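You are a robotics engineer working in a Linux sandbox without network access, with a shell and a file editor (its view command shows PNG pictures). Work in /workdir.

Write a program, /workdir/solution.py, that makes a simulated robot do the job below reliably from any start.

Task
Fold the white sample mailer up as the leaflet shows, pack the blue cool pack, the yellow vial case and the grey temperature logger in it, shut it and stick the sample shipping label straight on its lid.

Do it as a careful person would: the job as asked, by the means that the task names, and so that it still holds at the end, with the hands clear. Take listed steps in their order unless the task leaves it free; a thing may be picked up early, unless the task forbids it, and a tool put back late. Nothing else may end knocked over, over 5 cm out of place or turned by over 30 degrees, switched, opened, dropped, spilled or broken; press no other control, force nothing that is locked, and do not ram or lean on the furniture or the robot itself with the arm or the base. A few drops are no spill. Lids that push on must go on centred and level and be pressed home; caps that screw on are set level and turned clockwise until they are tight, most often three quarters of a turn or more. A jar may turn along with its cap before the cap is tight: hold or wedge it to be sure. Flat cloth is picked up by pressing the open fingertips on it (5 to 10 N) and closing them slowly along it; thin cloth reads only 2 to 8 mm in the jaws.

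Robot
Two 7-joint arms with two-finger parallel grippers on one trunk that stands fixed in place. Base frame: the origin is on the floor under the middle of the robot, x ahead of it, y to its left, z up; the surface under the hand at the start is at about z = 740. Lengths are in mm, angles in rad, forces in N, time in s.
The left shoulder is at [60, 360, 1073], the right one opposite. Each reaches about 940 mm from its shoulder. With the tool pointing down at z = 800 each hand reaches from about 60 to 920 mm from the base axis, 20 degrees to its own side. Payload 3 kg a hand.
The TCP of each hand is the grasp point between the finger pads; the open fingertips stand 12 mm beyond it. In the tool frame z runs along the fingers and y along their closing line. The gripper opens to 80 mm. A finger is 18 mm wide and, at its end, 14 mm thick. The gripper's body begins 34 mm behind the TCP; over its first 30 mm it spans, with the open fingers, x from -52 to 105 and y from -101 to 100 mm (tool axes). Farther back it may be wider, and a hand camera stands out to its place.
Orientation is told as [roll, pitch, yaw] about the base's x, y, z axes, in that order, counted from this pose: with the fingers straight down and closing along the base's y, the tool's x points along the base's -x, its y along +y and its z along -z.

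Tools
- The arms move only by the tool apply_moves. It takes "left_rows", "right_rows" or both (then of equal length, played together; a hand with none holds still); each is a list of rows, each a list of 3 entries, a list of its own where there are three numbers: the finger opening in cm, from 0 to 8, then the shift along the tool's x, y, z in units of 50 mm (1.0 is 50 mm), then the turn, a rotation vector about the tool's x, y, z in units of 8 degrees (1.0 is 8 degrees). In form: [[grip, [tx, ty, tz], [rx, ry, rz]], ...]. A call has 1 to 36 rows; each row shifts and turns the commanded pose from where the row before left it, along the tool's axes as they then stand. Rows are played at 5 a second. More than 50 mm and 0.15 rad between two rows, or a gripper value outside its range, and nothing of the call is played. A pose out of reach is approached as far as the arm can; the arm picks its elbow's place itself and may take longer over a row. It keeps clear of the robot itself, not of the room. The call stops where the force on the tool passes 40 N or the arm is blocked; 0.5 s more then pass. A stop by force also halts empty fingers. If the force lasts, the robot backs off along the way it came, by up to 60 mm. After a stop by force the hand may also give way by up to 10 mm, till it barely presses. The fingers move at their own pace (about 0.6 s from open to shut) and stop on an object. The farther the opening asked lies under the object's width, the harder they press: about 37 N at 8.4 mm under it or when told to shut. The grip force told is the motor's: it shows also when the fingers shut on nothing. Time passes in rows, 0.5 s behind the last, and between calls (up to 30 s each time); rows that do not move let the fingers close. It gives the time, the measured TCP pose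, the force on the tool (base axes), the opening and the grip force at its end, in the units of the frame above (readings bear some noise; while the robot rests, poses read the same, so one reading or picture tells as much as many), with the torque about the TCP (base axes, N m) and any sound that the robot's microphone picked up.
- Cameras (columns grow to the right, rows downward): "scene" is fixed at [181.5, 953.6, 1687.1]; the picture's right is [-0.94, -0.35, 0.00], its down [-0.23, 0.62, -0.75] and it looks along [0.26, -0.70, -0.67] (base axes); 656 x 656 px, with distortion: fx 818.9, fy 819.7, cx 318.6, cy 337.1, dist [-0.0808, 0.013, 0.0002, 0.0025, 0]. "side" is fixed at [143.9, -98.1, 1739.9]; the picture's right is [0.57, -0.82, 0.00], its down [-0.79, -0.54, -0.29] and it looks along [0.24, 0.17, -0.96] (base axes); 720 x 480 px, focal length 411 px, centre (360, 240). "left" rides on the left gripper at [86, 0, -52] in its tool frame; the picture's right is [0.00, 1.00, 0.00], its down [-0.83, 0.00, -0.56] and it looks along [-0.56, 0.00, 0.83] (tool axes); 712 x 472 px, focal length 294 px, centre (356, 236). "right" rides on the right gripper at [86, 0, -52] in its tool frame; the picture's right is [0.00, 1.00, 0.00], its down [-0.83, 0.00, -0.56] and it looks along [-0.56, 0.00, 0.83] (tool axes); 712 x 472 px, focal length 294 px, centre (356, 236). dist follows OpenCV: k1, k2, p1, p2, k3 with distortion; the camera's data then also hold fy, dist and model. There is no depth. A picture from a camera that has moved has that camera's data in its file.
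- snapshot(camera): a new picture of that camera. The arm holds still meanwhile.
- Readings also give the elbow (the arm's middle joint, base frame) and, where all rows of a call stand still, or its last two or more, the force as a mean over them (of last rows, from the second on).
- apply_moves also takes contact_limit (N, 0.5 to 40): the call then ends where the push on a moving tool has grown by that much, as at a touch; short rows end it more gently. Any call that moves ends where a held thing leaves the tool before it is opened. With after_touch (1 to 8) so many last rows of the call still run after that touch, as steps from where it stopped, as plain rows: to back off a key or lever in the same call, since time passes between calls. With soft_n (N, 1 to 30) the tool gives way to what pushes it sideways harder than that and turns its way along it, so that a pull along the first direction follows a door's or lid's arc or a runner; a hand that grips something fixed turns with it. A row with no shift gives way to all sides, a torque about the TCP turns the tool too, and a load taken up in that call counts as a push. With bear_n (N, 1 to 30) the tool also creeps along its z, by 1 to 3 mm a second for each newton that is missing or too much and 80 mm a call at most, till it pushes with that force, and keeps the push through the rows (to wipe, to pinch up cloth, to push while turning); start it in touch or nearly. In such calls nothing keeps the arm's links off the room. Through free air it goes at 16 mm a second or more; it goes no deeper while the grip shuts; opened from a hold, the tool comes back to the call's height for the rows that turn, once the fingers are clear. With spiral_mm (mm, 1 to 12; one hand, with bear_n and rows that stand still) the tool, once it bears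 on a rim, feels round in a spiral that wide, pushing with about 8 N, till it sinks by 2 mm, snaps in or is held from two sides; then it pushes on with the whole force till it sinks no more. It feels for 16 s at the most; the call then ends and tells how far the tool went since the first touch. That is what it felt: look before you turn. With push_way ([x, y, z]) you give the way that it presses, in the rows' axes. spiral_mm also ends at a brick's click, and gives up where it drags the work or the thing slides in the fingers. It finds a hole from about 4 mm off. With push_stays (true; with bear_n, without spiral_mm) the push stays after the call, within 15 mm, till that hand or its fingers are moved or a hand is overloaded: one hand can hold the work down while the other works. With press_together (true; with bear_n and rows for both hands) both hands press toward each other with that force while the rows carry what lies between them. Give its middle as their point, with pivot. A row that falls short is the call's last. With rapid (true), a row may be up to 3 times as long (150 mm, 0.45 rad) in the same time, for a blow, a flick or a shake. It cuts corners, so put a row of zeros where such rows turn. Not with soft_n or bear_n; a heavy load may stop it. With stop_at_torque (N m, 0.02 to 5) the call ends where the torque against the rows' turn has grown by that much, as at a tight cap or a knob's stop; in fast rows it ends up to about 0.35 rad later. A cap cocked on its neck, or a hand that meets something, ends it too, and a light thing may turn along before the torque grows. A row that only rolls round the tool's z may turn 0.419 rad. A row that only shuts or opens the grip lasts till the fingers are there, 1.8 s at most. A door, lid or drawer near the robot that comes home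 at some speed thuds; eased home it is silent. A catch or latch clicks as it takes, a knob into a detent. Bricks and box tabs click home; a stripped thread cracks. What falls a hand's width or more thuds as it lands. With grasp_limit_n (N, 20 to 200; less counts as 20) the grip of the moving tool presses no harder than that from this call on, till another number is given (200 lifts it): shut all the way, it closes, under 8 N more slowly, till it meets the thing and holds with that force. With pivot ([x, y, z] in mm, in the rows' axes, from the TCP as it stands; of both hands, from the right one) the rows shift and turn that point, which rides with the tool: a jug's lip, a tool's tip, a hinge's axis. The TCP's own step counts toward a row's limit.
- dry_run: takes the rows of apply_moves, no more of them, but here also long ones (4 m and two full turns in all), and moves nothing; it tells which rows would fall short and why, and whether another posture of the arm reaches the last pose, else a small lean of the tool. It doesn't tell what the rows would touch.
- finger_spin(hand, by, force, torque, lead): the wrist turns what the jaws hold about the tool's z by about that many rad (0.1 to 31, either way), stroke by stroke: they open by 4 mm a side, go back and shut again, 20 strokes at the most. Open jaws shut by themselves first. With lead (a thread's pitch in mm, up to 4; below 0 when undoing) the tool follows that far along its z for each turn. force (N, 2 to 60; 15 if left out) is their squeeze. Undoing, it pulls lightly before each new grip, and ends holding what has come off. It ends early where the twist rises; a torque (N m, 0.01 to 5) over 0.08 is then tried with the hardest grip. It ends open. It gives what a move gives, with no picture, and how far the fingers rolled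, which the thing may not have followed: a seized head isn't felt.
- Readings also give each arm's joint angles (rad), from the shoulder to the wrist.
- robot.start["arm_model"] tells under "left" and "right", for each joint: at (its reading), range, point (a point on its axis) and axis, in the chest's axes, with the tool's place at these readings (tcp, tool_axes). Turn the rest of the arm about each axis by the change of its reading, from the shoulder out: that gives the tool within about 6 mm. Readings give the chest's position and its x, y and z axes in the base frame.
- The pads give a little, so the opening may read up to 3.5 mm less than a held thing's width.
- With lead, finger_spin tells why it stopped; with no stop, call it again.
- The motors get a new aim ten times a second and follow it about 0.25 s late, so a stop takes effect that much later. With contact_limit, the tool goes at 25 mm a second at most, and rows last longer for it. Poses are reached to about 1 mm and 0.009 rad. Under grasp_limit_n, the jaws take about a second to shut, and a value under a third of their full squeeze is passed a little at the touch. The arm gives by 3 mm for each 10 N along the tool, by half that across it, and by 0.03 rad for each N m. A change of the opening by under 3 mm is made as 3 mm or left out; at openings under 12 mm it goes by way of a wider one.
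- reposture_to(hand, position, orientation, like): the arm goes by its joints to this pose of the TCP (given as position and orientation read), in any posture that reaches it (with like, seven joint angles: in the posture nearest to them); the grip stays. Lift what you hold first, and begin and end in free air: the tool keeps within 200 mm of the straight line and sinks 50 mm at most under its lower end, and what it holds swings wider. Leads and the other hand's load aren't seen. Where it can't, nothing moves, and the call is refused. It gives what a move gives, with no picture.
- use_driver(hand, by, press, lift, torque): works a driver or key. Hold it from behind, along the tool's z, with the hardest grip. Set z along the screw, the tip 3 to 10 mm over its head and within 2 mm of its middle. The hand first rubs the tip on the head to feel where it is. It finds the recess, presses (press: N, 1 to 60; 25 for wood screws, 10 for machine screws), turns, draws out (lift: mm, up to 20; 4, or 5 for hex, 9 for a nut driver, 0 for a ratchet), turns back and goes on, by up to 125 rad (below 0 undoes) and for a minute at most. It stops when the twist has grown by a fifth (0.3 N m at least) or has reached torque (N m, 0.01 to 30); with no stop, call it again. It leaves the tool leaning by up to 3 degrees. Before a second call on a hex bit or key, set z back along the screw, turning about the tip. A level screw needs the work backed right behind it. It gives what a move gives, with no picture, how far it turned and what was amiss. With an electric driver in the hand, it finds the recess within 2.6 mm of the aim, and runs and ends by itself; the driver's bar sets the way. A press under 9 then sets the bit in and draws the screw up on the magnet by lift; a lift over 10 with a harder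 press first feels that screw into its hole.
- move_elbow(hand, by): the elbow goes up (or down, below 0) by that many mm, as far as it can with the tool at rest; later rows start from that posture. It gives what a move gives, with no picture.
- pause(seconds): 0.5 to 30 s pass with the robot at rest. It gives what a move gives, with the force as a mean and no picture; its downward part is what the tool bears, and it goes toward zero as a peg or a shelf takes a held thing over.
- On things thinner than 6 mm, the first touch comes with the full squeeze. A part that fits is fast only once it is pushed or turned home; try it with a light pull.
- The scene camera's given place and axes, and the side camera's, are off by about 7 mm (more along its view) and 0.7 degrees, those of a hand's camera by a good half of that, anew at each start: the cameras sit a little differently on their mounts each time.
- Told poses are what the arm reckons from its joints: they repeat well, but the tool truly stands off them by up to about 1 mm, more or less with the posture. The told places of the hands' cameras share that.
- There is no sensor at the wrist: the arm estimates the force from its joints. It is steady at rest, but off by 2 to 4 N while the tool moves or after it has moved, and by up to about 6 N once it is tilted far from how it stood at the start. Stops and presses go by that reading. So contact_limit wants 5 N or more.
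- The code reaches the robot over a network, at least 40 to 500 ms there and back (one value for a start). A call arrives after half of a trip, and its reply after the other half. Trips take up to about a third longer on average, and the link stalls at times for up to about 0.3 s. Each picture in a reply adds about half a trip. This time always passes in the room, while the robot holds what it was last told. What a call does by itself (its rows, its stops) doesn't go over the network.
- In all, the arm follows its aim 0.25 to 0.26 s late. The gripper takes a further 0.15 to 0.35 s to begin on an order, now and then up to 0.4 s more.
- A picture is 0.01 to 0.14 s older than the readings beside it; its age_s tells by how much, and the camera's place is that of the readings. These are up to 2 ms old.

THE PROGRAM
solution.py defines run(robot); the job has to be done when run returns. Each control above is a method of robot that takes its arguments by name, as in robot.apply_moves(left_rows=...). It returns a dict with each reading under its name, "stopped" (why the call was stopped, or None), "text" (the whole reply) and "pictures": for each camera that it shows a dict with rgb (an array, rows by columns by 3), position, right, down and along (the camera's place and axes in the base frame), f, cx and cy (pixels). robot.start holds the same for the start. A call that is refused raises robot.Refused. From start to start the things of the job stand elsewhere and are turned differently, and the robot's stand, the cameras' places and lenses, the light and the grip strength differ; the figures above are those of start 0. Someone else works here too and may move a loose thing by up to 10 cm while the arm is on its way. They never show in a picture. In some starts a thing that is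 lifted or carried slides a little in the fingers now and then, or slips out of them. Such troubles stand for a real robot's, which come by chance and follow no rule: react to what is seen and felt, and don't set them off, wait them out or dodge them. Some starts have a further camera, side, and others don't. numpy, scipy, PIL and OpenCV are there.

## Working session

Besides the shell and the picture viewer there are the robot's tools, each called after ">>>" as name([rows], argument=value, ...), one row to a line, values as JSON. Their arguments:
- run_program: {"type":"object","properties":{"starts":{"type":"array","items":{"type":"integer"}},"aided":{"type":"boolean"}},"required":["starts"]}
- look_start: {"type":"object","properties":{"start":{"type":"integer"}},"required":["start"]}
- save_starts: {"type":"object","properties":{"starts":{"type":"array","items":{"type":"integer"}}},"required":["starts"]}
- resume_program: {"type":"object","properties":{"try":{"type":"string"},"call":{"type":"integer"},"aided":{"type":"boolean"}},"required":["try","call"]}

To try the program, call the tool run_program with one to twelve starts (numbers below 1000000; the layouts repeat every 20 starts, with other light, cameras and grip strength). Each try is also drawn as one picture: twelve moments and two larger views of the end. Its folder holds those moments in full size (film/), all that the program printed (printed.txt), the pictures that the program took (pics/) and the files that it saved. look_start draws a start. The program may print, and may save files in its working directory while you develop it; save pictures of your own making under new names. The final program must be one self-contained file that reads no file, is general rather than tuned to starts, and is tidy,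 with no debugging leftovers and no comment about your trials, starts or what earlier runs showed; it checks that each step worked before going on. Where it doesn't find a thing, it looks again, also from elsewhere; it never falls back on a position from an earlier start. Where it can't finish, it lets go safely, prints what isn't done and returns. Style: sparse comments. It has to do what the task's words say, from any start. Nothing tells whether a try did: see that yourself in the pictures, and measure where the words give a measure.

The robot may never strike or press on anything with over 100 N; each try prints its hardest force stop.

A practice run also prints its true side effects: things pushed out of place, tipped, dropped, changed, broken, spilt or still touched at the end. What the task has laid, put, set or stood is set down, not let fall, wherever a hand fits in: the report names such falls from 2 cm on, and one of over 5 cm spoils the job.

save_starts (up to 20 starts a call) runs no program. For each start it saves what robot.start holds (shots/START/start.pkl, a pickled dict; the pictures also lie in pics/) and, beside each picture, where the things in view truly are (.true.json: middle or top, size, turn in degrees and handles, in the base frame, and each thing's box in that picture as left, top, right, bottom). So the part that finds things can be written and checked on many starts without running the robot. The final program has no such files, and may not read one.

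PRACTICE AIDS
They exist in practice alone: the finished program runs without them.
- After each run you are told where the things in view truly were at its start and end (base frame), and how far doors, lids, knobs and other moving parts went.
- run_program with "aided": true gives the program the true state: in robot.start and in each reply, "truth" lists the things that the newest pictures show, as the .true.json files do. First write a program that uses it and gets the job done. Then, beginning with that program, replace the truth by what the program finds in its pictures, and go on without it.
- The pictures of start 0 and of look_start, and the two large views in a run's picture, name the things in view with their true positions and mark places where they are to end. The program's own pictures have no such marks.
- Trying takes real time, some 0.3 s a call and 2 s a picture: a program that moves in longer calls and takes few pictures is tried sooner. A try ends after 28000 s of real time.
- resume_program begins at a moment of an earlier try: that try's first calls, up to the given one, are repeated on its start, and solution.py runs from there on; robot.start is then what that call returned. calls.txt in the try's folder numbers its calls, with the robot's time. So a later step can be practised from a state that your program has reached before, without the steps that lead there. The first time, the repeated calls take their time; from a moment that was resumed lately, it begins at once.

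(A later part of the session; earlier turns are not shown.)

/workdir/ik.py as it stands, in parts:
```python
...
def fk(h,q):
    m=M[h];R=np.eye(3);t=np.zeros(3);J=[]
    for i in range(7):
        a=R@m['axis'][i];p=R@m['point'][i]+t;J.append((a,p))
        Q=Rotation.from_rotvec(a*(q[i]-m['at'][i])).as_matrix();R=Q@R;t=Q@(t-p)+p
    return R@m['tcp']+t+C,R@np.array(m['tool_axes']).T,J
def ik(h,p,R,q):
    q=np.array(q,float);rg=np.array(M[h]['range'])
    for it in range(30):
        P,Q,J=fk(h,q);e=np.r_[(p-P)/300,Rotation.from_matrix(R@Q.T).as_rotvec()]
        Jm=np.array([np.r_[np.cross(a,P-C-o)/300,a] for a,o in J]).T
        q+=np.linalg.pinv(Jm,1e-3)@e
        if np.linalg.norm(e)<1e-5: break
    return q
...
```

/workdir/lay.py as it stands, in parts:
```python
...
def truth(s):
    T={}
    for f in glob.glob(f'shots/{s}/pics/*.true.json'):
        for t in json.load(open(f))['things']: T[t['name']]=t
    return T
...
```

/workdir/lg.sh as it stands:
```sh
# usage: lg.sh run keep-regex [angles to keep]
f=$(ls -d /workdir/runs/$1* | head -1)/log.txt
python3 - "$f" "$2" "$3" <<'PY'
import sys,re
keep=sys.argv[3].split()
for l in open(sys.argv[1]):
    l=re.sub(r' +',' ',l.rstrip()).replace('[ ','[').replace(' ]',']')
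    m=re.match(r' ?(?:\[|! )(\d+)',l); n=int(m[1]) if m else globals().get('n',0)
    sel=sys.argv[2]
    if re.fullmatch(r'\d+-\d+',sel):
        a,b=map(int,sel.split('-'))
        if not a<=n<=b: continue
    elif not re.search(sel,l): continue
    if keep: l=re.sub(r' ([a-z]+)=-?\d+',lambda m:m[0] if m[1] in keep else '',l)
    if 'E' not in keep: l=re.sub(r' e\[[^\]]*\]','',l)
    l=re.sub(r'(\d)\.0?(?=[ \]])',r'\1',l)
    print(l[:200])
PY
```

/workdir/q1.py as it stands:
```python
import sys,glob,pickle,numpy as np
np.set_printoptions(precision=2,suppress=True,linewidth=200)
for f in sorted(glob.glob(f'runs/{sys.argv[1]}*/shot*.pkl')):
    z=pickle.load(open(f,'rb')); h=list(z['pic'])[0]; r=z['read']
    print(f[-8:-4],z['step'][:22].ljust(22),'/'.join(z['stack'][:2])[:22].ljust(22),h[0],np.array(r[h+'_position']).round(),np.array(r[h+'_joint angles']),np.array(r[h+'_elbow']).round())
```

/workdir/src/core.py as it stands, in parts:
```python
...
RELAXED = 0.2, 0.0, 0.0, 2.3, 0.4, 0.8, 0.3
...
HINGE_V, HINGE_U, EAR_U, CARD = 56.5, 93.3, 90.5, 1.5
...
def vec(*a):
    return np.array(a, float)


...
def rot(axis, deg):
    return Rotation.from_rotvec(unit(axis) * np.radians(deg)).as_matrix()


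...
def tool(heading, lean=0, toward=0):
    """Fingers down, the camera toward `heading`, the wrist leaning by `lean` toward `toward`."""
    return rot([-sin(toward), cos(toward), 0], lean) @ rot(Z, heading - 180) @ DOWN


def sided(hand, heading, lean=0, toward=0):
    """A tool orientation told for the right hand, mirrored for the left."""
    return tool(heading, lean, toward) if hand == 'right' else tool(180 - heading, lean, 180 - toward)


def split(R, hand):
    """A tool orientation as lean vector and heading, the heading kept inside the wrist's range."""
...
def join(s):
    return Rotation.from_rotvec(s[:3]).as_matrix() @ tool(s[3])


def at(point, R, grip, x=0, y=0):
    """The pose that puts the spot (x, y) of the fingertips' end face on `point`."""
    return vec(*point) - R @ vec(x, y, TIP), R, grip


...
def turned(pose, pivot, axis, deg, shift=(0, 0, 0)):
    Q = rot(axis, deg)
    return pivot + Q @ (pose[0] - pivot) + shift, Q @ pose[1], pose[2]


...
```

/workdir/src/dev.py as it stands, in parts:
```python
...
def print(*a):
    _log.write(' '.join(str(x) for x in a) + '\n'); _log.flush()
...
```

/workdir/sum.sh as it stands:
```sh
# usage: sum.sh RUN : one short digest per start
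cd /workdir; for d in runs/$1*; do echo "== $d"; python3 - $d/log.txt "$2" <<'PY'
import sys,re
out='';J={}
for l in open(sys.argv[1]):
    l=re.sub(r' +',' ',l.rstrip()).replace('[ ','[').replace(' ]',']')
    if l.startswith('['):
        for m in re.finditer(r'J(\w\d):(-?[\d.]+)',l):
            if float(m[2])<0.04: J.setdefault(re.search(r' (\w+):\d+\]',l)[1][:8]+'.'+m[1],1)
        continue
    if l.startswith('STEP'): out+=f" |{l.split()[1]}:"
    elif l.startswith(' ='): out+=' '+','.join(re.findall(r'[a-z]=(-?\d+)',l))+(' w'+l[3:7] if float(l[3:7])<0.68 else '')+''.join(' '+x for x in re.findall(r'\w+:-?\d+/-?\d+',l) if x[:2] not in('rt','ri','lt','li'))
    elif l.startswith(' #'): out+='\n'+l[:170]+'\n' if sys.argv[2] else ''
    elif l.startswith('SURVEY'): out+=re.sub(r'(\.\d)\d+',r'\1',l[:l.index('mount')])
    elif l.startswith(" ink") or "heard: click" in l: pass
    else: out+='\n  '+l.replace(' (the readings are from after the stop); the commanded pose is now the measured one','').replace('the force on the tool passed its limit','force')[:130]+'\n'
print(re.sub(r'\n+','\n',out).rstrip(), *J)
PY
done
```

```bash
cd /workdir; sed -i 's/^    else: out+=/    elif l.startswith(" ink") or "heard: click" in l: pass\n    else: out+=/' sum.sh; bash sum.sh 076
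```

```text
== runs/076_start40
 |-1:SURVEY 302.4 [464.3 91.7 158.] start [395.5 40. -90.] home [540.5 170. -90.]  |0:
   ! 39 stopped in row 2 (left hand): the force on the tool changed by as much as was asked; the commanded pose now lies on the row'
 |1:  
   ! 76 stopped in row 6 (right hand): force at 40 N
   fit reach 14 worth 0.27 [388.9 40. 265.5]
   fit reach 154 worth 0.84 [410.8 40.6 249.7]
 
   ! 93 stopped in row 6 (right hand): force at 40 N
   fit reach 14 worth 0.25 [394.7 41. 269.]
   fit reach 154 worth 0.84 [394.9 39.3 253.2]
   77 |2:
   ! 140 right hand OOR: row 3 (row 3: joint 1, 6 at its end (1 is at the shoulder); short by 10.0 mm and 0.0 rad)
  creasing the back wall: out of reach, approached as far as the arm can: row 3 (row 3: joint 1, 6 at its end (1 is at the shoulder)
   ! 146 right hand OOR: row 1 (row 1: joint 1, 6 at its end (1 is at the shoulder); short by 7.0 mm and 0.0 rad)
 77,-0 77,38 |3: 78,2 |4: 77 76,72,88,85 |5: 76,71,87,88 |6: 26 |7: 89,90,90,90,88 |8: 23 |9:
   ! 332 stopped in row 5 (left hand): the held thing left the tool; the commanded pose is now the measured one
   ! 339 stopped in row 2 (left hand): force at 40 N
 89,90,89,90,90 |10:  |11:  |12:
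   dry 405 left hand would fall short: row 3, 4, 5, 6, 7, 8 (row 3: the arm would meet the other arm; short by 57.0 mm and 0.035 rad
  |13: 1,97 |14: 0,97,51 |15: 92,88 |16: 91 |17: 90
  DONE __init__.r1 back_out.r1
== runs/076_start47
 |-1:SURVEY 252.0 [423.9 -65.5 -64.6] start [345.1 40. -90.] home [490.1 75. -90.]  |0:
   ! 51 stopped in row 2 (right hand): the force on the tool changed by as much as was asked; the commanded pose now lies on the row
 |1:   77 |2:
   ! 97 right hand OOR: row 4 (row 4: joint 6 at its end (1 is at the shoulder); short by 15.0 mm and 0.0 rad)
  creasing the back wall: out of reach, approached as far as the arm can: row 4 (row 4: joint 6 at its end (1 is at the shoulder); s
   ! 103 right hand OOR: row 1 (row 1: joint 6 at its end (1 is at the shoulder); short by 5.0 mm and 0.0 rad)
   ! 106 stopped in row 1 (right hand): the arm was blocked (arm near the robot's body); the commanded pose is now the measured one
   ! 107 stopped in row 1 (right hand): the arm was blocked (arm near the robot's body); the commanded pose is now the measured one
 77,-0
   ! 118 right hand OOR: row 2 (row 2: joint 1, 6 at its end (1 is at the shoulder); short by 9.0 mm and 0.0 rad)
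  creasing the back wall: out of reach, approached as far as the arm can: row 2 (row 2: joint 1, 6 at its end (1 is at the shoulder)
   ! 124 right hand OOR: row 1 (row 1: joint 1, 6 at its end (1 is at the shoulder); short by 7.0 mm and 0.0 rad)
 77,-0 77,37 |3: 79,1 |4: 76 77,73,87,86 |5: 77,73,85,86 |6: 28 |7:
   ! 257 stopped in row 6 (right hand): the held thing left the tool; the commanded pose is now the measured one
 89,91,90,89,88 |8:
   ! 285 right hand OOR: row 12 (row 12: joint 1 at its end (1 is at the shoulder); short by 7.0 mm and 0.052 rad)
  creasing the left wall: out of reach, approached as far as the arm can: row 12 (row 12: joint 1 at its end (1 is at the shoulder);
   ! 288 right hand OOR: row 1 (row 1: joint 1 at its end (1 is at the shoulder); short by 6.0 mm and 0.052 rad)
   ! 290 right hand OOR: row 2 (row 2: joint 1 at its end (1 is at the shoulder); short by 6.0 mm and 0.0 rad)
 12 29 |9:
   ! 337 stopped in row 8 (left hand): the held thing left the tool; the commanded pose is now the measured one
 90,91,89,90,88 |10:
   dry 359 right hand would fall short: row 5, 6, 7, 8, 9 (row 5: the arm would meet the other arm; short by 55.0 mm and 0.244 rad; 
   dry 360 right hand would fall short: row 4, 5, 6, 7 (row 4: the arm would meet the other arm; short by 69.0 mm and 0.227 rad; ano
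   ! 364 left hand OOR: row 2 (row 2: the arm would meet the robot's body; short by 21.0 mm and 0.0 rad)
  packing the cool pack: out of reach, approached as far as the arm can: row 2 (row 2: the arm would meet the robot's body; short by
   ! 365 left hand OOR: row 1 (row 1: the arm would meet the robot's body; short by 10.0 mm and 0.0 rad)
 
   dry 383 right hand would fall short: row 7, 8, 9 (row 7: the arm would meet the other arm; short by 97.0 mm and 0.279 rad; anothe
   dry 384 right hand would fall short: row 7, 8, 9 (row 7: the arm would meet the other arm; short by 87.0 mm and 0.105 rad; anothe
   ! 388 left hand OOR: row 2 (row 2: the arm would meet the robot's body; short by 20.0 mm and 0.0 rad)
  packing the cool pack: out of reach, approached as far as the arm can: row 2 (row 2: the arm would meet the robot's body; short by
   ! 389 left hand OOR: row 1 (row 1: the arm would meet the robot's body; short by 10.0 mm and 0.0 rad)
 
   dry 407 right hand would fall short: row 7, 8, 9 (row 7: the arm would meet the other arm; short by 97.0 mm and 0.279 rad; anothe
   dry 408 right hand would fall short: row 7, 8, 9 (row 7: the arm would meet the other arm; short by 88.0 mm and 0.105 rad; anothe
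   ! 412 left hand OOR: row 2 (row 2: the arm would meet the robot's body; short by 21.0 mm and 0.0 rad)
  packing the cool pack: out of reach, approached as far as the arm can: row 2 (row 2: the arm would meet the robot's body; short by
   ! 413 left hand OOR: row 1 (row 1: the arm would meet the robot's body; short by 11.0 mm and 0.0 rad)
 
   dry 431 right hand would fall short: row 7, 8, 9 (row 7: the arm would meet the other arm; short by 94.0 mm and 0.279 rad; anothe
   dry 432 right hand would fall short: row 7, 8, 9 (row 7: the arm would meet the other arm; short by 85.0 mm and 0.105 rad; anothe
   ! 436 left hand OOR: row 2 (row 2: the arm would meet the robot's body; short by 19.0 mm and 0.0 rad)
  packing the cool pack: out of reach, approached as far as the arm can: row 2 (row 2: the arm would meet the robot's body; short by
   ! 437 left hand OOR: row 1 (row 1: the arm would meet the robot's body; short by 9.0 mm and 0.0 rad)
 
  GIVEUP packing the cool pack packing the cool pack failed 4 times __init__.r6 back_out.r6 retreat.r6 retreat.r4 both_sid.r4 __init__.r1 back_out.r1 carry.l4 crease_s.l1 crease_s.r1 retreat.r1 take.l4 back_out.l4 retreat.l4
== runs/076_start52
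 |-1:SURVEY 252.2 [388.5 -8.9 -87.2] start [345.3 65. -90.] home [480.3 185. -90.]  |0: |1:   76 |2:
   ! 79 right hand OOR: row 1 (row 1: joint 1 at its end (1 is at the shoulder); short by 17.0 mm and 0.0 rad)
  creasing the back wall: out of reach, approached as far as the arm can: row 1 (row 1: joint 1 at its end (1 is at the shoulder); s
   ! 85 right hand OOR: row 1 (row 1: joint 1 at its end (1 is at the shoulder); short by 7.0 mm and 0.0 rad)
 76,-0 77,39 |3: 79,1 |4: 75
   ! 164 right hand OOR: row 6 (row 6: joint 5, 6 at its end (1 is at the shoulder); short by 20.0 mm and 0.105 rad)
   ! 167 right hand OOR: row 1 (row 1: joint 5, 6 at its end (1 is at the shoulder); short by 36.0 mm and 0.0 rad)
 75,74,87,87 |5: 75,65,80,88 |6: 27 |7:
   ! 226 stopped in row 5 (right hand): the held thing left the tool; the commanded pose is now the measured one
   ! 234 stopped in row 4 (right hand): force at 40 N
 88,87,90,90,89 rbe:80/90 |8: 25 |9:
   ! 280 stopped in row 5 (left hand): the held thing left the tool; the commanded pose is now the measured one
 91,89,90,90,89 |10:  |11:  |12:
   dry 339 left hand would fall short: row 3, 4, 5, 6, 7, 8 (row 3: the arm would meet the other arm; short by 34.0 mm and 0.035 rad
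  |13: 3,96 |14: 2,97,49 |15: 92,86 |16:
   ! 445 right hand OOR: row 8 (row 8: joint 5 at its end (1 is at the shoulder); short by 4.0 mm and 0.052 rad)
  laying the label on the lid: out of reach, approached as far as the arm can: row 8 (row 8: joint 5 at its end (1 is at the shoulde
   ! 448 right hand OOR: row 1 (row 1: joint 5 at its end (1 is at the shoulder); short by 4.0 mm and 0.052 rad)
 92
   ! 463 right hand OOR: row 8 (row 8: joint 5 at its end (1 is at the shoulder); short by 5.0 mm and 0.07 rad)
  laying the label on the lid: out of reach, approached as far as the arm can: row 8 (row 8: joint 5 at its end (1 is at the shoulde
   ! 466 right hand OOR: row 1 (row 1: joint 5 at its end (1 is at the shoulder); short by 5.0 mm and 0.07 rad)
 92
   ! 481 right hand OOR: row 8 (row 8: the arm would meet the robot's body; short by 6.0 mm and 0.07 rad)
  laying the label on the lid: out of reach, approached as far as the arm can: row 8 (row 8: the arm would meet the robot's body; sh
   ! 484 right hand OOR: row 1 (row 1: joint 5 at its end (1 is at the shoulder); short by 6.0 mm and 0.07 rad)
   ! 486 right hand OOR: row 1 (row 1: the arm would meet the robot's body; short by 8.0 mm and 0.0 rad)
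 91
   ! 501 right hand OOR: row 8 (row 8: the arm would meet the robot's body; short by 6.0 mm and 0.07 rad)
  laying the label on the lid: out of reach, approached as far as the arm can: row 8 (row 8: the arm would meet the robot's body; sh
   ! 504 right hand OOR: row 1 (row 1: joint 5 at its end (1 is at the shoulder); short by 5.0 mm and 0.07 rad)
   ! 506 right hand OOR: row 1 (row 1: the arm would meet the robot's body; short by 8.0 mm and 0.0 rad)
 91
  GIVEUP laying the label on the lid laying the label on the lid failed 4 times __init__.r1 back_out.r1 retreat.r1 carry.l4 stroke.l1 both_sid.r6 both_sid.r5 take.r4 pack.r4 peel_lab.r5 back_out.r5 retreat.r5
```

```bash
cd /workdir; cat > k1.py <<'E'
from ik import *
F=rot(Z,-90)
def nat(h,p,R,q0=None):
    q=np.array(q0 if q0 is not None else RELAXED,float); p0,R0,_=fk(h,q); a,b=split(R0,h),split(R,h)
    for t in np.linspace(0,1,30):
        q[2]*=0.5; q=ik(h,p0+(p-p0)*t,join(a+(b-a)*t),q)
    for _ in range(10): q[2]*=0.5; q=ik(h,p,R,q)
    return q
if __name__=='__main__':
  for (x,y) in ((343,65),(343,40),(393,40),(443,0),(488,75),(480,185),(540,170),(543,0)):
    for lean in (27,18,10,0):
        g=turned((vec(62,-HINGE_V,48),sided('right',0,lean,0),0),vec(0,-HINGE_V,CARD),X,13)
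        print((x,y),lean,*[nat('right',vec(x,y,740)+F@(g[0]+d),F@g[1]) for d in (vec(0,0,0),vec(0,-10,90))])
E
python3 k1.py; ./lg.sh 076_start40 "72-78" "E"; ./lg.sh 076_start52 "438-449" "E"; ./lg.sh 076_start47 "280-291" "lw low"
```

```text
(343, 65) 27 [ 1.12  0.35 -0.05  2.45  2.85  0.18 -3.38] [ 1.18  0.08 -0.    2.52  2.56 -0.02 -3.01]
(343, 65) 18 [ 1.37  0.41 -0.21  2.36  2.73  0.   -3.15] [-32.16  -1.57  -1.44 -27.03  61.49 -17.74 105.66]
(343, 65) 10 [ 1.3   0.37 -0.07  2.71  0.63 -0.22 -0.99] [ 0.95 -0.01  0.01  2.79 -0.71  0.13  0.06]
(343, 65) 0 [ 0.95  0.31 -0.    2.59 -1.04  0.21  0.39] [ 1.04 -0.01  0.    2.71 -0.55  0.38 -0.01]
(343, 40) 27 [ 1.07  0.31 -0.03  2.52  2.83  0.21 -3.41] [ 1.15  0.03  0.    2.6   2.54  0.01 -3.01]
(343, 40) 18 [ 1.29  0.37 -0.19  2.43  2.83  0.03 -3.31] [ 1.31  0.02 -0.    2.78  1.41 -0.13 -1.72]
(343, 40) 10 [ 1.14  0.34  0.07  2.77  0.65 -0.28 -1.04] [ 0.9  -0.06  0.01  2.85 -0.74  0.1   0.04]
(343, 40) 0 [ 0.9   0.28 -0.    2.64 -1.15  0.19  0.46] [ 1.   -0.07  0.01  2.78 -0.58  0.36 -0.03]
(393, 40) 27 [ 0.98  0.35 -0.02  2.45  2.6   0.2  -3.24] [ 1.07  0.07  0.    2.58  2.16  0.05 -2.7 ]
(393, 40) 18 [ 1.14  0.4  -0.11  2.37  2.54  0.02 -3.09] [ 1.15  0.06  0.01  2.73  1.22 -0.08 -1.69]
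(393, 40) 10 [ 1.04  0.37  0.02  2.71  0.53 -0.23 -1.07] [ 0.83  0.    0.    2.79 -0.58  0.09 -0.19]
(393, 40) 0 [ 0.82  0.32 -0.02  2.57 -1.07  0.18  0.29] [ 0.9  -0.    0.    2.71 -0.56  0.34 -0.15]
(443, 0) 27 [ 0.83  0.35 -0.01  2.47  2.35  0.24 -3.13] [ 0.9   0.05  0.    2.63  1.89  0.13 -2.58]
(443, 0) 18 [ 0.92  0.39 -0.03  2.4   2.3   0.05 -3.01] [ 0.97  0.05  0.    2.71  1.3  -0.   -1.93]
(443, 0) 10 [ 0.72  0.37  0.15  2.7   0.48 -0.23 -1.22] [ 0.72  0.01  0.    2.8  -0.31  0.05 -0.57]
(443, 0) 0 [ 0.7   0.33 -0.05  2.57 -1.1   0.13  0.16] [ 0.74  0.    0.    2.71 -0.55  0.3  -0.31]
(488, 75) 27 [ 0.9   0.49 -0.    2.23  2.12  0.15 -2.83] [ 0.94  0.22  0.    2.42  1.63  0.1  -2.28]
(488, 75) 18 [ 0.46  0.55  0.49  2.4   0.95 -0.24 -1.75] [ 0.89  0.2   0.03  2.54  0.7   0.02 -1.39]
(488, 75) 10 [ 0.95  0.47 -0.1   2.46  0.16 -0.07 -0.89] [ 0.8   0.18 -0.01  2.53 -0.24  0.14 -0.57]
(488, 75) 0 [ 0.8   0.45 -0.04  2.36 -0.69  0.22 -0.14] [ 0.81  0.19  0.    2.44 -0.45  0.38 -0.35]
(480, 185) 27 [ 1.06  0.63  0.01  2.    1.86  0.04 -2.42] [ 1.05  0.38  0.03  2.23  1.24  0.03 -1.78]
(480, 185) 18 [ 0.98  0.6   0.03  2.22  0.46 -0.07 -1.07] [ 0.99  0.35 -0.02  2.32  0.08  0.08 -0.72]
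(480, 185) 10 [ 1.02  0.59 -0.1   2.18 -0.24  0.1  -0.41] [ 0.94  0.35 -0.    2.25 -0.28  0.27 -0.39]
(480, 185) 0 [ 0.94  0.59 -0.01  2.08 -0.5   0.38 -0.17] [ 0.97  0.37  0.    2.15 -0.38  0.52 -0.28]
(540, 170) 27 [ 0.94  0.66  0.02  1.97  1.6   0.09 -2.25] [ 0.93  0.42  0.03  2.17  1.11  0.1  -1.76]
(540, 170) 18 [ 0.85  0.64  0.06  2.13  0.45 -0.01 -1.17] [ 0.88  0.4   0.01  2.23  0.23  0.13 -0.94]
(540, 170) 10 [ 0.89  0.63 -0.05  2.1  -0.15  0.14 -0.59] [ 0.85  0.4  -0.    2.17 -0.18  0.29 -0.57]
(540, 170) 0 [ 0.85  0.64 -0.01  2.   -0.45  0.39 -0.32] [ 0.87  0.43  0.    2.06 -0.35  0.53 -0.4 ]
(543, 0) 27 [ 0.69  0.46  0.    2.29  1.91  0.24 -2.8 ] [ 0.71  0.18  0.    2.46  1.49  0.21 -2.35]
(543, 0) 18 [ 0.74  0.48  0.02  2.29  1.65  0.07 -2.49] [ 0.73  0.18  0.01  2.52  0.95  0.1  -1.8 ]
(543, 0) 10 [ 0.63  0.46  0.06  2.48  0.34 -0.08 -1.27] [ 0.64  0.17 -0.    2.57  0.06  0.12 -1.01]
(543, 0) 0 [ 0.65  0.44 -0.09  2.4  -0.66  0.14 -0.35] [ 0.62  0.17 -0.    2.49 -0.43  0.32 -0.56]
[72 slide_blank:887] l[-161.8 -71.8 21.5] e[-0.9 -0.4 0.1] F[2 -1 2] g0 r[155.7 76 20.5] e[-0.2 -0.5 -0.9] F[1 0 2] g0 | box [0.7 1.4 2] y0.5 t0
[73 slide_blank:888] l[-161.2 -71.1 15.2] e[-0.2 0.4 2.3] F[3 -2 6] g0 r[156 76 15.6] e[0.1 -0.5 2.7] F[2 1 8] g0 | box [0.7 1.4 2] y0.5 t0
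[74 slide_blank:889] l[-154.9 -65.6 15.2] e[0 -0.2 1.3] F[-2 -3 4] g0 r[150.7 70.9 15.6] e[0.8 0.5 1.7] F[6 6 9] g0 | box [0.7 1.4 2] y0.5 t0
[75 slide_blank:891] l[38.7 -168.7 15.2] e[-1.2 -1.3 1.3] F[-3 -1 3] g0 r[57.5 165.5 15.3] e[-1.4 0.2 1.4] F[2 0 7] g0 | box [47.7 1.2 2] y61.5 t0
 ! 76 stopped in row 6 (right hand): the force on the tool passed its limit at 40 N
[76 slide_blank:891] l[65.5 -170.3 15.4] e[-69.1 -13.2 1.5] F[0 -2 2] g0 r[43.1 166 16.2] e[36.5 14.8 2.3] F[-1 1 1] g6 | box [57.6 -0.1 2] y68.5 t0
[77 slide_blank:895] l[64.5 -169.3 164.8] e[-1.1 0.9 -0.6] F[1 -1 0] g0 r[45.2 165.5 164.5] e[2.1 -0.6 -1.7] F[0 0 1] g0 | box [57.6 -1.1 2] y68.5 t0
[78 both_sides:727] l[-138.4 -20.7 211.2] e[0.6 0.7 -0.4] F[-2 -1 0] g80 r[138 -23.4 210.4] e[-1 -2 -1.2] F[-1 2 1] g80 | box [-1 -14 2] y-20 t0
 fit reach 14 worth 0.27 [388.9 40 265.5]
[438 both_sides:730] l[-139 -22.3 211.5] e[-0.1 -0.9 -0.1] F[-1 -1 0] g80 | box [0.2 0.3 1] y0 t0
 ink 0.00
 ink 0.00
 ink 0.00
 ink 0.00
 = 0.86 [480 181.3 -90.8] err [0.3 1.1] -0.2 logger vial case cool pack
STEP 16 laying the label on the lid call 440
[441 peel_label:1401] l[-280.5 -20 221.9] e[-0.5 0 -0.4] F[0 -2 0] g80 | box [0.3 1.1 1] y-0.2 t0 LAB[437.9 33.4 75] y10 t0 z[74 76]
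[442 peel_label:1403] r[1.3 -20 201.2] e[1.3 -0 -1.1] F[-1 0 -1] g80 | box [-437.5 43 1] y-10.2 t0 LAB[-0.9 -1.1 75] y-0 t0 z[74 76]
[444 peel_label:1408] r[-0.8 -69.6 223.2] e[-0.8 0.4 0.9] F[0 -1 -1] g30 | box [-435.4 47.2 1] y-10.7 t0 LAB[0.7 -0.9 75] y-1 t0 z[74 76]
 ink 0.38
 ink 0.27
 ! 445 right hand OOR: row 8 (row 8: joint 5 at its end (1 is at the shoulder); short by 4 mm and 0.052 rad)
[445 peel_label:1410] Jr5:-0.00 r[-0.4 -79.7 140.9] e[-0.4 -14.2 39.4] F[0 -1 -2] g30 | box [-435.4 47.2 1] y-10.7 t0 LAB[0.7 -0.9 75] y-1 t0 z[74 76]
laying the label on the lid: out of reach, approached as far as the arm can: row 8 (row 8: joint 5 at its end (1 is at the shoulder); short by 4 mm and 0.052 rad)
[446 back_out:256] l[-715.3 77.3 222.3] e[-0.5 -0.3 -0] F[0 -1 1] g80 | box [-435.4 47.2 1] y-10.7 t0 LAB[0.7 -0.9 75] y-1 t0 z[74 76]
[447 retreat:774] l[-715.3 77.3 222.2] e[-0.5 -0.3 -0.1] F[0 -1 1] g80 | box [-435.4 47.2 1] y-10.7 t0 LAB[0.7 -0.9 75] y-1 t0 z[74 76]
 ! 448 right hand OOR: row 1 (row 1: joint 5 at its end (1 is at the shoulder); short by 4 mm and 0.052 rad)
[448 back_out:256] Jr5:-0.00 r[-0.5 -79.5 140.8] e[-0.5 0.9 4.3] F[0 -1 -2] g30 | box [-435.4 47.2 1] y-10.7 t0 LAB[0.7 -0.9 75] y-1 t0 z[74 76]
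[449 retreat:774] Jr4:0.04 r[-1 -79.8 199.6] e[-0.4 -0.2 -0.4] F[1 -2 -3] g30 | box [-435.4 47.2 1] y-10.7 t0 LAB[0.7 -0.9 75] y-1 t0 z[74 76]
[280 untwist:264] | box [-2.1 -0.4 1] y-0.3 t0
[281 __init__:930] Jr1:0.01 r[58 -68 139.1] F[-1 1 -1] g40 | box [-2.1 -0.4 1] y-0.3 t0
[283 __init__:932] Jr1:0.00 r[57.3 -57.8 48.4] F[-2 1 -1] g40 | box [-2.1 -0.4 1] y-0.3 t0
[284 __init__:933] Jr1:0.00 r[57.5 -58.4 47.9] F[-1 1 -1] g3 | box [-2.1 -1.4 2] y-0.3 t0
 ! 285 right hand OOR: row 12 (row 12: joint 1 at its end (1 is at the shoulder); short by 7 mm and 0.052 rad)
[285 crease_side:1072] Jr1:0.00 r[21.5 -57.4 139] F[-1 0 2] g3 | box [1.9 -1.3 66] y-0.3 t37
creasing the left wall: out of reach, approached as far as the arm can: row 12 (row 12: joint 1 at its end (1 is at the shoulder); short by 7 mm and 0.052 rad)
[286 back_out:256] l[-379.2 -20.3 272] F[0 0 0] g80 | box [1.9 -1.3 65] y-0.3 t37
[287 retreat:774] l[-379.2 -20.3 272] F[0 0 0] g80 | box [1.9 -1.3 65] y-0.3 t37
 ! 288 right hand OOR: row 1 (row 1: joint 1 at its end (1 is at the shoulder); short by 6 mm and 0.052 rad)
[288 back_out:256] Jr1:0.00 r[21.4 -57.1 138.7] F[-1 0 2] g3 | box [1.9 -1.3 65] y-0.3 t37
[289 retreat:772] Jr1:0.00 r[21.5 -57 138.7] F[-1 -1 1] g19 | box [-15.3 6.2 1] y2.7 t0
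 ! 290 right hand OOR: row 2 (row 2: joint 1 at its end (1 is at the shoulder); short by 6 mm and 0 rad)
[290 retreat:773] Jr1:0.00 r[20.6 -56.3 147.7] F[-3 -1 0] g19 | box [-15.3 6.2 1] y2.7 t0
[291 retreat:774] Jr1:0.01 r[20.4 -56.9 200.3] F[-2 0 1] g19 | box [-15.3 6.2 1] y2.7 t0
```

```bash
cd /workdir; for r in 068_start22 068_start28 076_start40 076_start47 076_start52; do echo $r; python3 q1.py $r | grep "__init__" | cut -c1-26,50-125; done
```

```text
068_start22
0140 creasing the back wal  r [374. -69. 878.] [ 2.43 -0.36 -1.72  2.87  0.37 -0.28 -1.44] [ 206. -378
0174 folding the left ears  r [371. -61. 876.] [ 2.51 -0.45 -1.68  2.82  0.78 -0.34 -1.77] [ 225. -379
0192 folding the left ears  r [434. -19. 877.] [ 0.96  0.21 -0.1   2.44  1.65  0.14 -2.38] [ 150. -246
0213 folding the right ear  l [431.  96. 877.] [ 0.32  0.1   0.4   2.58  1.69  0.16 -2.56] [ 150.  296
0234 creasing the right wa  l [432.  98. 877.] [ 0.09  0.11  0.62  2.58  1.66  0.15 -2.55] [ 156.  303
0272 creasing the left wal  r [442. -22. 877.] [ 1.08  0.2  -0.35  2.44  1.17  0.44 -1.9 ] [ 151. -250
0286 locking the left wall  r [444. -18. 878.] [ 0.96  0.2  -0.23  2.43  1.16  0.42 -1.87] [ 157. -254
0416 folding the right win  l [445.  64. 875.] [ 0.35  0.16  0.29  2.48  0.05  0.48 -0.99] [ 173.  294
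0436 folding the left wing  r [444.  18. 878.] [ 0.93  0.27 -0.16  2.29  0.23  0.55 -0.97] [ 167. -237
068_start28
0114 creasing the back wal  r [425. -70. 875.] [ 2.73 -0.32 -2.21  2.78 -0.2  -0.33 -1.08] [ 219. -358
0159 folding the left ears  r [425. -63. 875.] [ 2.85 -0.3  -2.35  2.76 -0.34 -0.34 -0.95] [ 219. -346
0178 folding the left ears  r [424. -61. 874.] [ 1.58  0.2  -0.78  2.51  2.07  0.24 -2.88] [ 117. -238
0202 folding the right ear  l [416.  56. 875.] [ 2.85 -0.36 -2.12  2.78  0.36 -0.46 -1.36] [ 226.  336
0215 folding the right ear  l [417.  55. 874.] [ 1.4   0.2  -0.56  2.46  2.31  0.13 -3.01] [ 125.  239
0236 creasing the right wa  l [415.  56. 875.] [ 1.29  0.17 -0.45  2.47  2.3   0.12 -3.02] [ 130.  247
0250 locking the right wal  r [420. -62. 875.] [ 0.58  0.15  0.22  2.47  2.23  0.11 -3.14] [ 157. -276
0289 creasing the left wal  r [436. -44. 878.] [ 1.05  0.16 -0.33  2.5   1.22  0.39 -1.97] [ 146. -264
0303 locking the left wall  r [436. -42. 878.] [ 0.93  0.15 -0.21  2.5   1.2   0.39 -1.97] [ 150. -268
0400 folding the right win  l [435.  39. 876.] [ 1.65  0.29 -0.91  2.43  0.56  0.55 -1.27] [ 114.  218
0426 folding the left wing  r [434.  -8. 877.] [ 2.75 -0.48 -2.06  2.35 -0.63  0.61 -0.43] [ 253. -360
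076_start40
0139 creasing the back wal  r [323. -29. 877.] [ 2.67 -0.25 -1.85  2.91  0.09 -0.32 -0.98] [ 184. -334
0156 creasing the back wal  r [322. -29. 877.] [ 1.48  0.06 -0.42  2.61  2.07  0.09 -2.64] [ 102. -270
0189 folding the left ears  r [321. -22. 877.] [ 1.18  0.07 -0.11  2.6   2.05  0.07 -2.62] [ 107. -269
0204 folding the left ears  r [462. 112. 877.] [ 1.17  0.44 -0.22  2.14  1.27  0.19 -1.84] [ 157. -176
0227 folding the right ear  l [462. 228. 877.] [ 1.76 -0.59 -1.85  2.77 -0.86  0.07 -0.96] [ 175.  536
0256 creasing the right wa  l [463. 227. 878.] [ 1.78 -0.58 -1.88  2.77 -0.92  0.04 -0.9 ] [ 177.  532
0305 creasing the left wal  r [472. 111. 877.] [ 0.79  0.43  0.08  2.12  0.86  0.33 -1.49] [ 200. -210
0322 locking the left wall  r [472. 113. 877.] [ 0.76  0.43  0.12  2.12  0.84  0.32 -1.48] [ 204. -212
0428 folding the right win  l [471. 193. 877.] [ 2.06 -0.34 -1.79  2.59 -0.55  0.5  -0.84] [ 189.  429
0453 folding the left wing  r [473. 145. 878.] [ 1.09  0.53 -0.22  1.88  0.23  0.66 -0.83] [ 183. -165
076_start47
0096 creasing the back wal  r [278. -32. 877.] [ 1.46  0.08 -0.73  2.94 -0.72 -0.44 -0.19] [ 125. -280
0117 creasing the back wal  r [280. -31. 876.] [ 2.65 -0.2  -1.71  2.99  0.13 -0.39 -0.92] [ 164. -323
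0133 creasing the back wal  r [280. -32. 876.] [ 1.56  0.01 -0.43  2.65  2.25  0.05 -2.78] [  95. -282
0166 folding the left ears  r [278. -24. 878.] [ 1.17  0.02 -0.03  2.62  2.38  0.03 -2.91] [  98. -278
0179 folding the left ears  r [413.  17. 876.] [ 0.9   0.24  0.06  2.4   1.67  0.07 -2.32] [ 152. -237
0205 folding the right ear  l [412. 132. 876.] [ 2.18 -0.35 -1.95  2.84 -0.73 -0.16 -0.74] [ 202.  429
0231 creasing the right wa  l [414. 134. 876.] [ 2.2  -0.34 -1.98  2.83 -0.77 -0.18 -0.71] [ 202.  426
0282 creasing the left wal  r [421.  16. 879.] [ 2.85 -0.4  -2.11  2.53  0.2   0.08 -1.09] [ 235. -339
0305 creasing the left wal  r [431.  27. 879.] [ 1.66  0.36 -0.86  2.35  1.35  0.58 -1.9 ] [ 108. -192
0327 locking the left wall  r [434.  28. 878.] [ 1.7   0.4  -0.91  2.33  1.36  0.61 -1.89] [ 103. -184
076_start52
0078 creasing the back wal  r [277.  -7. 877.] [ 2.86 -0.24 -1.81  2.93  0.34 -0.39 -1.05] [ 172. -309
0094 creasing the back wal  r [279.  -7. 877.] [ 1.33  0.06 -0.17  2.58  2.33  0.03 -2.84] [  97. -265
0130 folding the left ears  r [277.   2. 877.] [ 1.07  0.09  0.1   2.53  2.43 -0.   -2.94] [ 105. -261
0148 folding the left ears  r [403. 128. 877.] [ 1.    0.4   0.1   2.23  1.19 -0.03 -1.74] [ 160. -188
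0179 folding the right ear  l [403. 244. 876.] [ 0.63 -0.14 -0.27  2.86  1.51  0.31 -2.73] [ 100.  358
0203 creasing the right wa  l [404. 245. 877.] [ 0.53 -0.15 -0.18  2.86  1.49  0.33 -2.7 ] [  97.  355
0254 creasing the left wal  r [418. 127. 877.] [ 1.27  0.4  -0.3   2.17  1.15  0.34 -1.59] [ 141. -179
0270 locking the left wall  r [413. 128. 878.] [ 1.25  0.39 -0.27  2.18  1.14  0.34 -1.59] [ 143. -182
0362 folding the right win  l [416. 211. 877.] [ 1.68 -0.36 -1.45  2.75 -0.6   0.5  -0.81] [ 153.  454
0387 folding the left wing  r [416. 164. 879.] [ 0.95  0.48  0.01  1.94  0.1   0.66 -0.66] [ 187. -181
```

```bash
cd /workdir; cat > k2.py <<'E'
from ik import *
from scipy.optimize import least_squares
from lay import truth
import time
def posture(h,p,R):
    model=M[h]; low,high=np.transpose(model['range'])
    def error(q):
        P,Q,_=fk(h,q)
        return np.r_[(P-p)/20,5*(Q-R).ravel(),0.4*q[2],2*np.maximum(0,0.5-np.minimum(q-low,high-q))]
    S=[least_squares(error,(0.8,0.2,0,2.4,a,0.5,b),bounds=(low,high),max_nfev=30) for a in (0,2) for b in (-2.5,0)]
    return sorted(S,key=lambda s:s.cost)
if __name__=='__main__':
  for s in (12,5,0,7,2,14,1,15):
    T=truth(s); l=T['sample shipping label']; F=rot(Z,l['yaw']); o=vec(*l['centre'][:2],740)
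    for lean in (58,45):
      for v,z in ((-27,79),(-95,150)):
        p,R,_=at((0,v,z),tool(0,lean,-90),0); t=time.time(); S=posture('right',o+F@p,F@R)
        print(s,l['centre'][:2],l['yaw'],lean,v,*[f'{x.cost:.2f} {x.x}' for x in S[:1]],f'{time.time()-t:.1f}', (fk('right',S[0].x)[2][4][1]+C).round())
E
python3 k2.py
```

```text
12 [507.0, -257.0] -81.0 58 -27 0.78 [ 0.21  0.18  0.08  2.76 -2.86  0.8   1.44] 0.1 [ 344. -275. 1011.]
12 [507.0, -257.0] -81.0 58 -95 0.93 [ 0.61 -0.29 -0.37  2.99 -2.78  0.6   1.23] 0.1 [ 281. -305. 1083.]
12 [507.0, -257.0] -81.0 45 -27 0.34 [ 2.03  1.23 -1.21  2.72  2.6   0.74 -2.93] 0.1 [ 307. -199.  967.]
12 [507.0, -257.0] -81.0 45 -95 0.46 [ 0.97 -0.36 -0.91  2.89 -2.57  0.34  0.78] 0.1 [ 319. -343. 1095.]
5 [504.0, -383.0] -67.0 58 -27 0.12 [-0.82  0.22  0.53  2.74  2.38  0.78  1.64] 0.1 [ 349. -443. 1009.]
5 [504.0, -383.0] -67.0 58 -95 0.34 [ 0.91 -0.83 -1.5   2.81  2.4   0.11  1.13] 0.1 [ 302. -513. 1075.]
5 [504.0, -383.0] -67.0 45 -27 0.10 [-1.1   0.27  0.9   2.64  2.43  0.39  1.64] 0.1 [ 392. -424. 1035.]
5 [504.0, -383.0] -67.0 45 -95 0.25 [ 0.94 -0.57 -1.28  2.77  2.39  0.02  1.47] 0.1 [ 337. -465. 1108.]
0 [551.0, -265.0] -123.0 58 -27 0.00 [ 0.45  0.32 -0.    2.52 -1.91  0.88  1.23] 0.1 [ 393. -197. 1006.]
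0 [551.0, -265.0] -123.0 58 -95 0.04 [ 0.62  0.03 -0.    2.68 -1.64  0.92  1.06] 0.1 [ 327. -169. 1071.]
0 [551.0, -265.0] -123.0 45 -27 0.00 [ 0.34  0.27 -0.    2.5  -1.82  0.62  1.05] 0.1 [ 419. -232. 1028.]
0 [551.0, -265.0] -123.0 45 -95 0.04 [ 0.5  -0.02 -0.    2.67 -1.51  0.67  0.84] 0.1 [ 349. -202. 1091.]
7 [585.0, -297.0] -121.0 58 -27 0.00 [ 0.33  0.34 -0.    2.47 -2.06  0.83  1.23] 0.1 [ 425. -235. 1006.]
7 [585.0, -297.0] -121.0 58 -95 0.03 [ 0.48  0.05 -0.01  2.66 -1.82  0.84  1.07] 0.1 [ 358. -209. 1072.]
7 [585.0, -297.0] -121.0 45 -27 0.00 [ 0.23  0.31 -0.    2.43 -1.94  0.56  1.03] 0.1 [ 451. -270. 1027.]
7 [585.0, -297.0] -121.0 45 -95 0.02 [ 0.35  0.01 -0.    2.64 -1.66  0.59  0.83] 0.1 [ 380. -242. 1091.]
2 [591.0, -346.0] -115.0 58 -27 0.00 [ 0.18  0.32 -0.    2.51 -2.37  0.77  1.31] 0.1 [ 429. -295. 1007.]
2 [591.0, -346.0] -115.0 58 -95 0.07 [ 0.26 -0.01  0.01  2.73 -2.16  0.72  1.15] 0.1 [ 361. -278. 1075.]
2 [591.0, -346.0] -115.0 45 -27 0.00 [ 0.08  0.3  -0.    2.43 -2.25  0.47  1.12] 0.1 [ 460. -328. 1030.]
2 [591.0, -346.0] -115.0 45 -95 0.04 [ 0.14 -0.03  0.01  2.67 -2.    0.44  0.9 ] 0.1 [ 387. -311. 1094.]
14 [602.0, -366.0] -66.0 58 -27 0.04 [-0.74  0.41  0.57  2.45  2.42  0.61  1.63] 0.1 [ 447. -429. 1009.]
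14 [602.0, -366.0] -66.0 58 -95 0.31 [-0.26  0.01  0.04  2.71  2.29  0.7   1.89] 0.1 [ 370. -429. 1072.]
14 [602.0, -366.0] -66.0 45 -27 0.06 [-0.81  0.46  0.72  2.32  2.44  0.24  1.64] 0.1 [ 490. -410. 1036.]
14 [602.0, -366.0] -66.0 45 -95 0.45 [-1.52  0.45  0.99  2.75 -0.94 -0.37 -1.7 ] 0.1 [ 321. -493.  992.]
1 [793.0, -368.0] -89.0 58 -27 0.32 [-1.06  1.23  1.07  1.85 -2.65  0.53  0.09] 0.1 [ 592. -458.  951.]
1 [793.0, -368.0] -89.0 58 -95 0.26 [ 1.31  1.18 -1.28  2.21  2.58  0.72 -3.17] 0.1 [ 516. -285. 1015.]
1 [793.0, -368.0] -89.0 45 -27 0.06 [ 0.82  0.98 -0.83  1.8   2.22  0.38 -3.19] 0.1 [ 614. -283.  978.]
1 [793.0, -368.0] -89.0 45 -95 0.03 [-0.63  0.52  0.53  1.98 -2.39  0.09  0.51] 0.1 [ 577. -447. 1077.]
15 [775.0, -297.0] -116.0 58 -27 0.00 [ 0.17  0.67 -0.    1.88 -2.07  0.6   0.96] 0.1 [ 596. -266.  996.]
15 [775.0, -297.0] -116.0 58 -95 0.00 [ 0.25  0.4   0.    2.13 -1.96  0.64  0.9 ] 0.1 [ 531. -239. 1065.]
15 [775.0, -297.0] -116.0 45 -27 0.00 [ 0.11  0.67 -0.    1.84 -1.73  0.39  0.6 ] 0.1 [ 611. -298. 1009.]
15 [775.0, -297.0] -116.0 45 -95 0.00 [ 0.18  0.39 -0.    2.1  -1.63  0.44  0.55] 0.1 [ 546. -269. 1078.]
```

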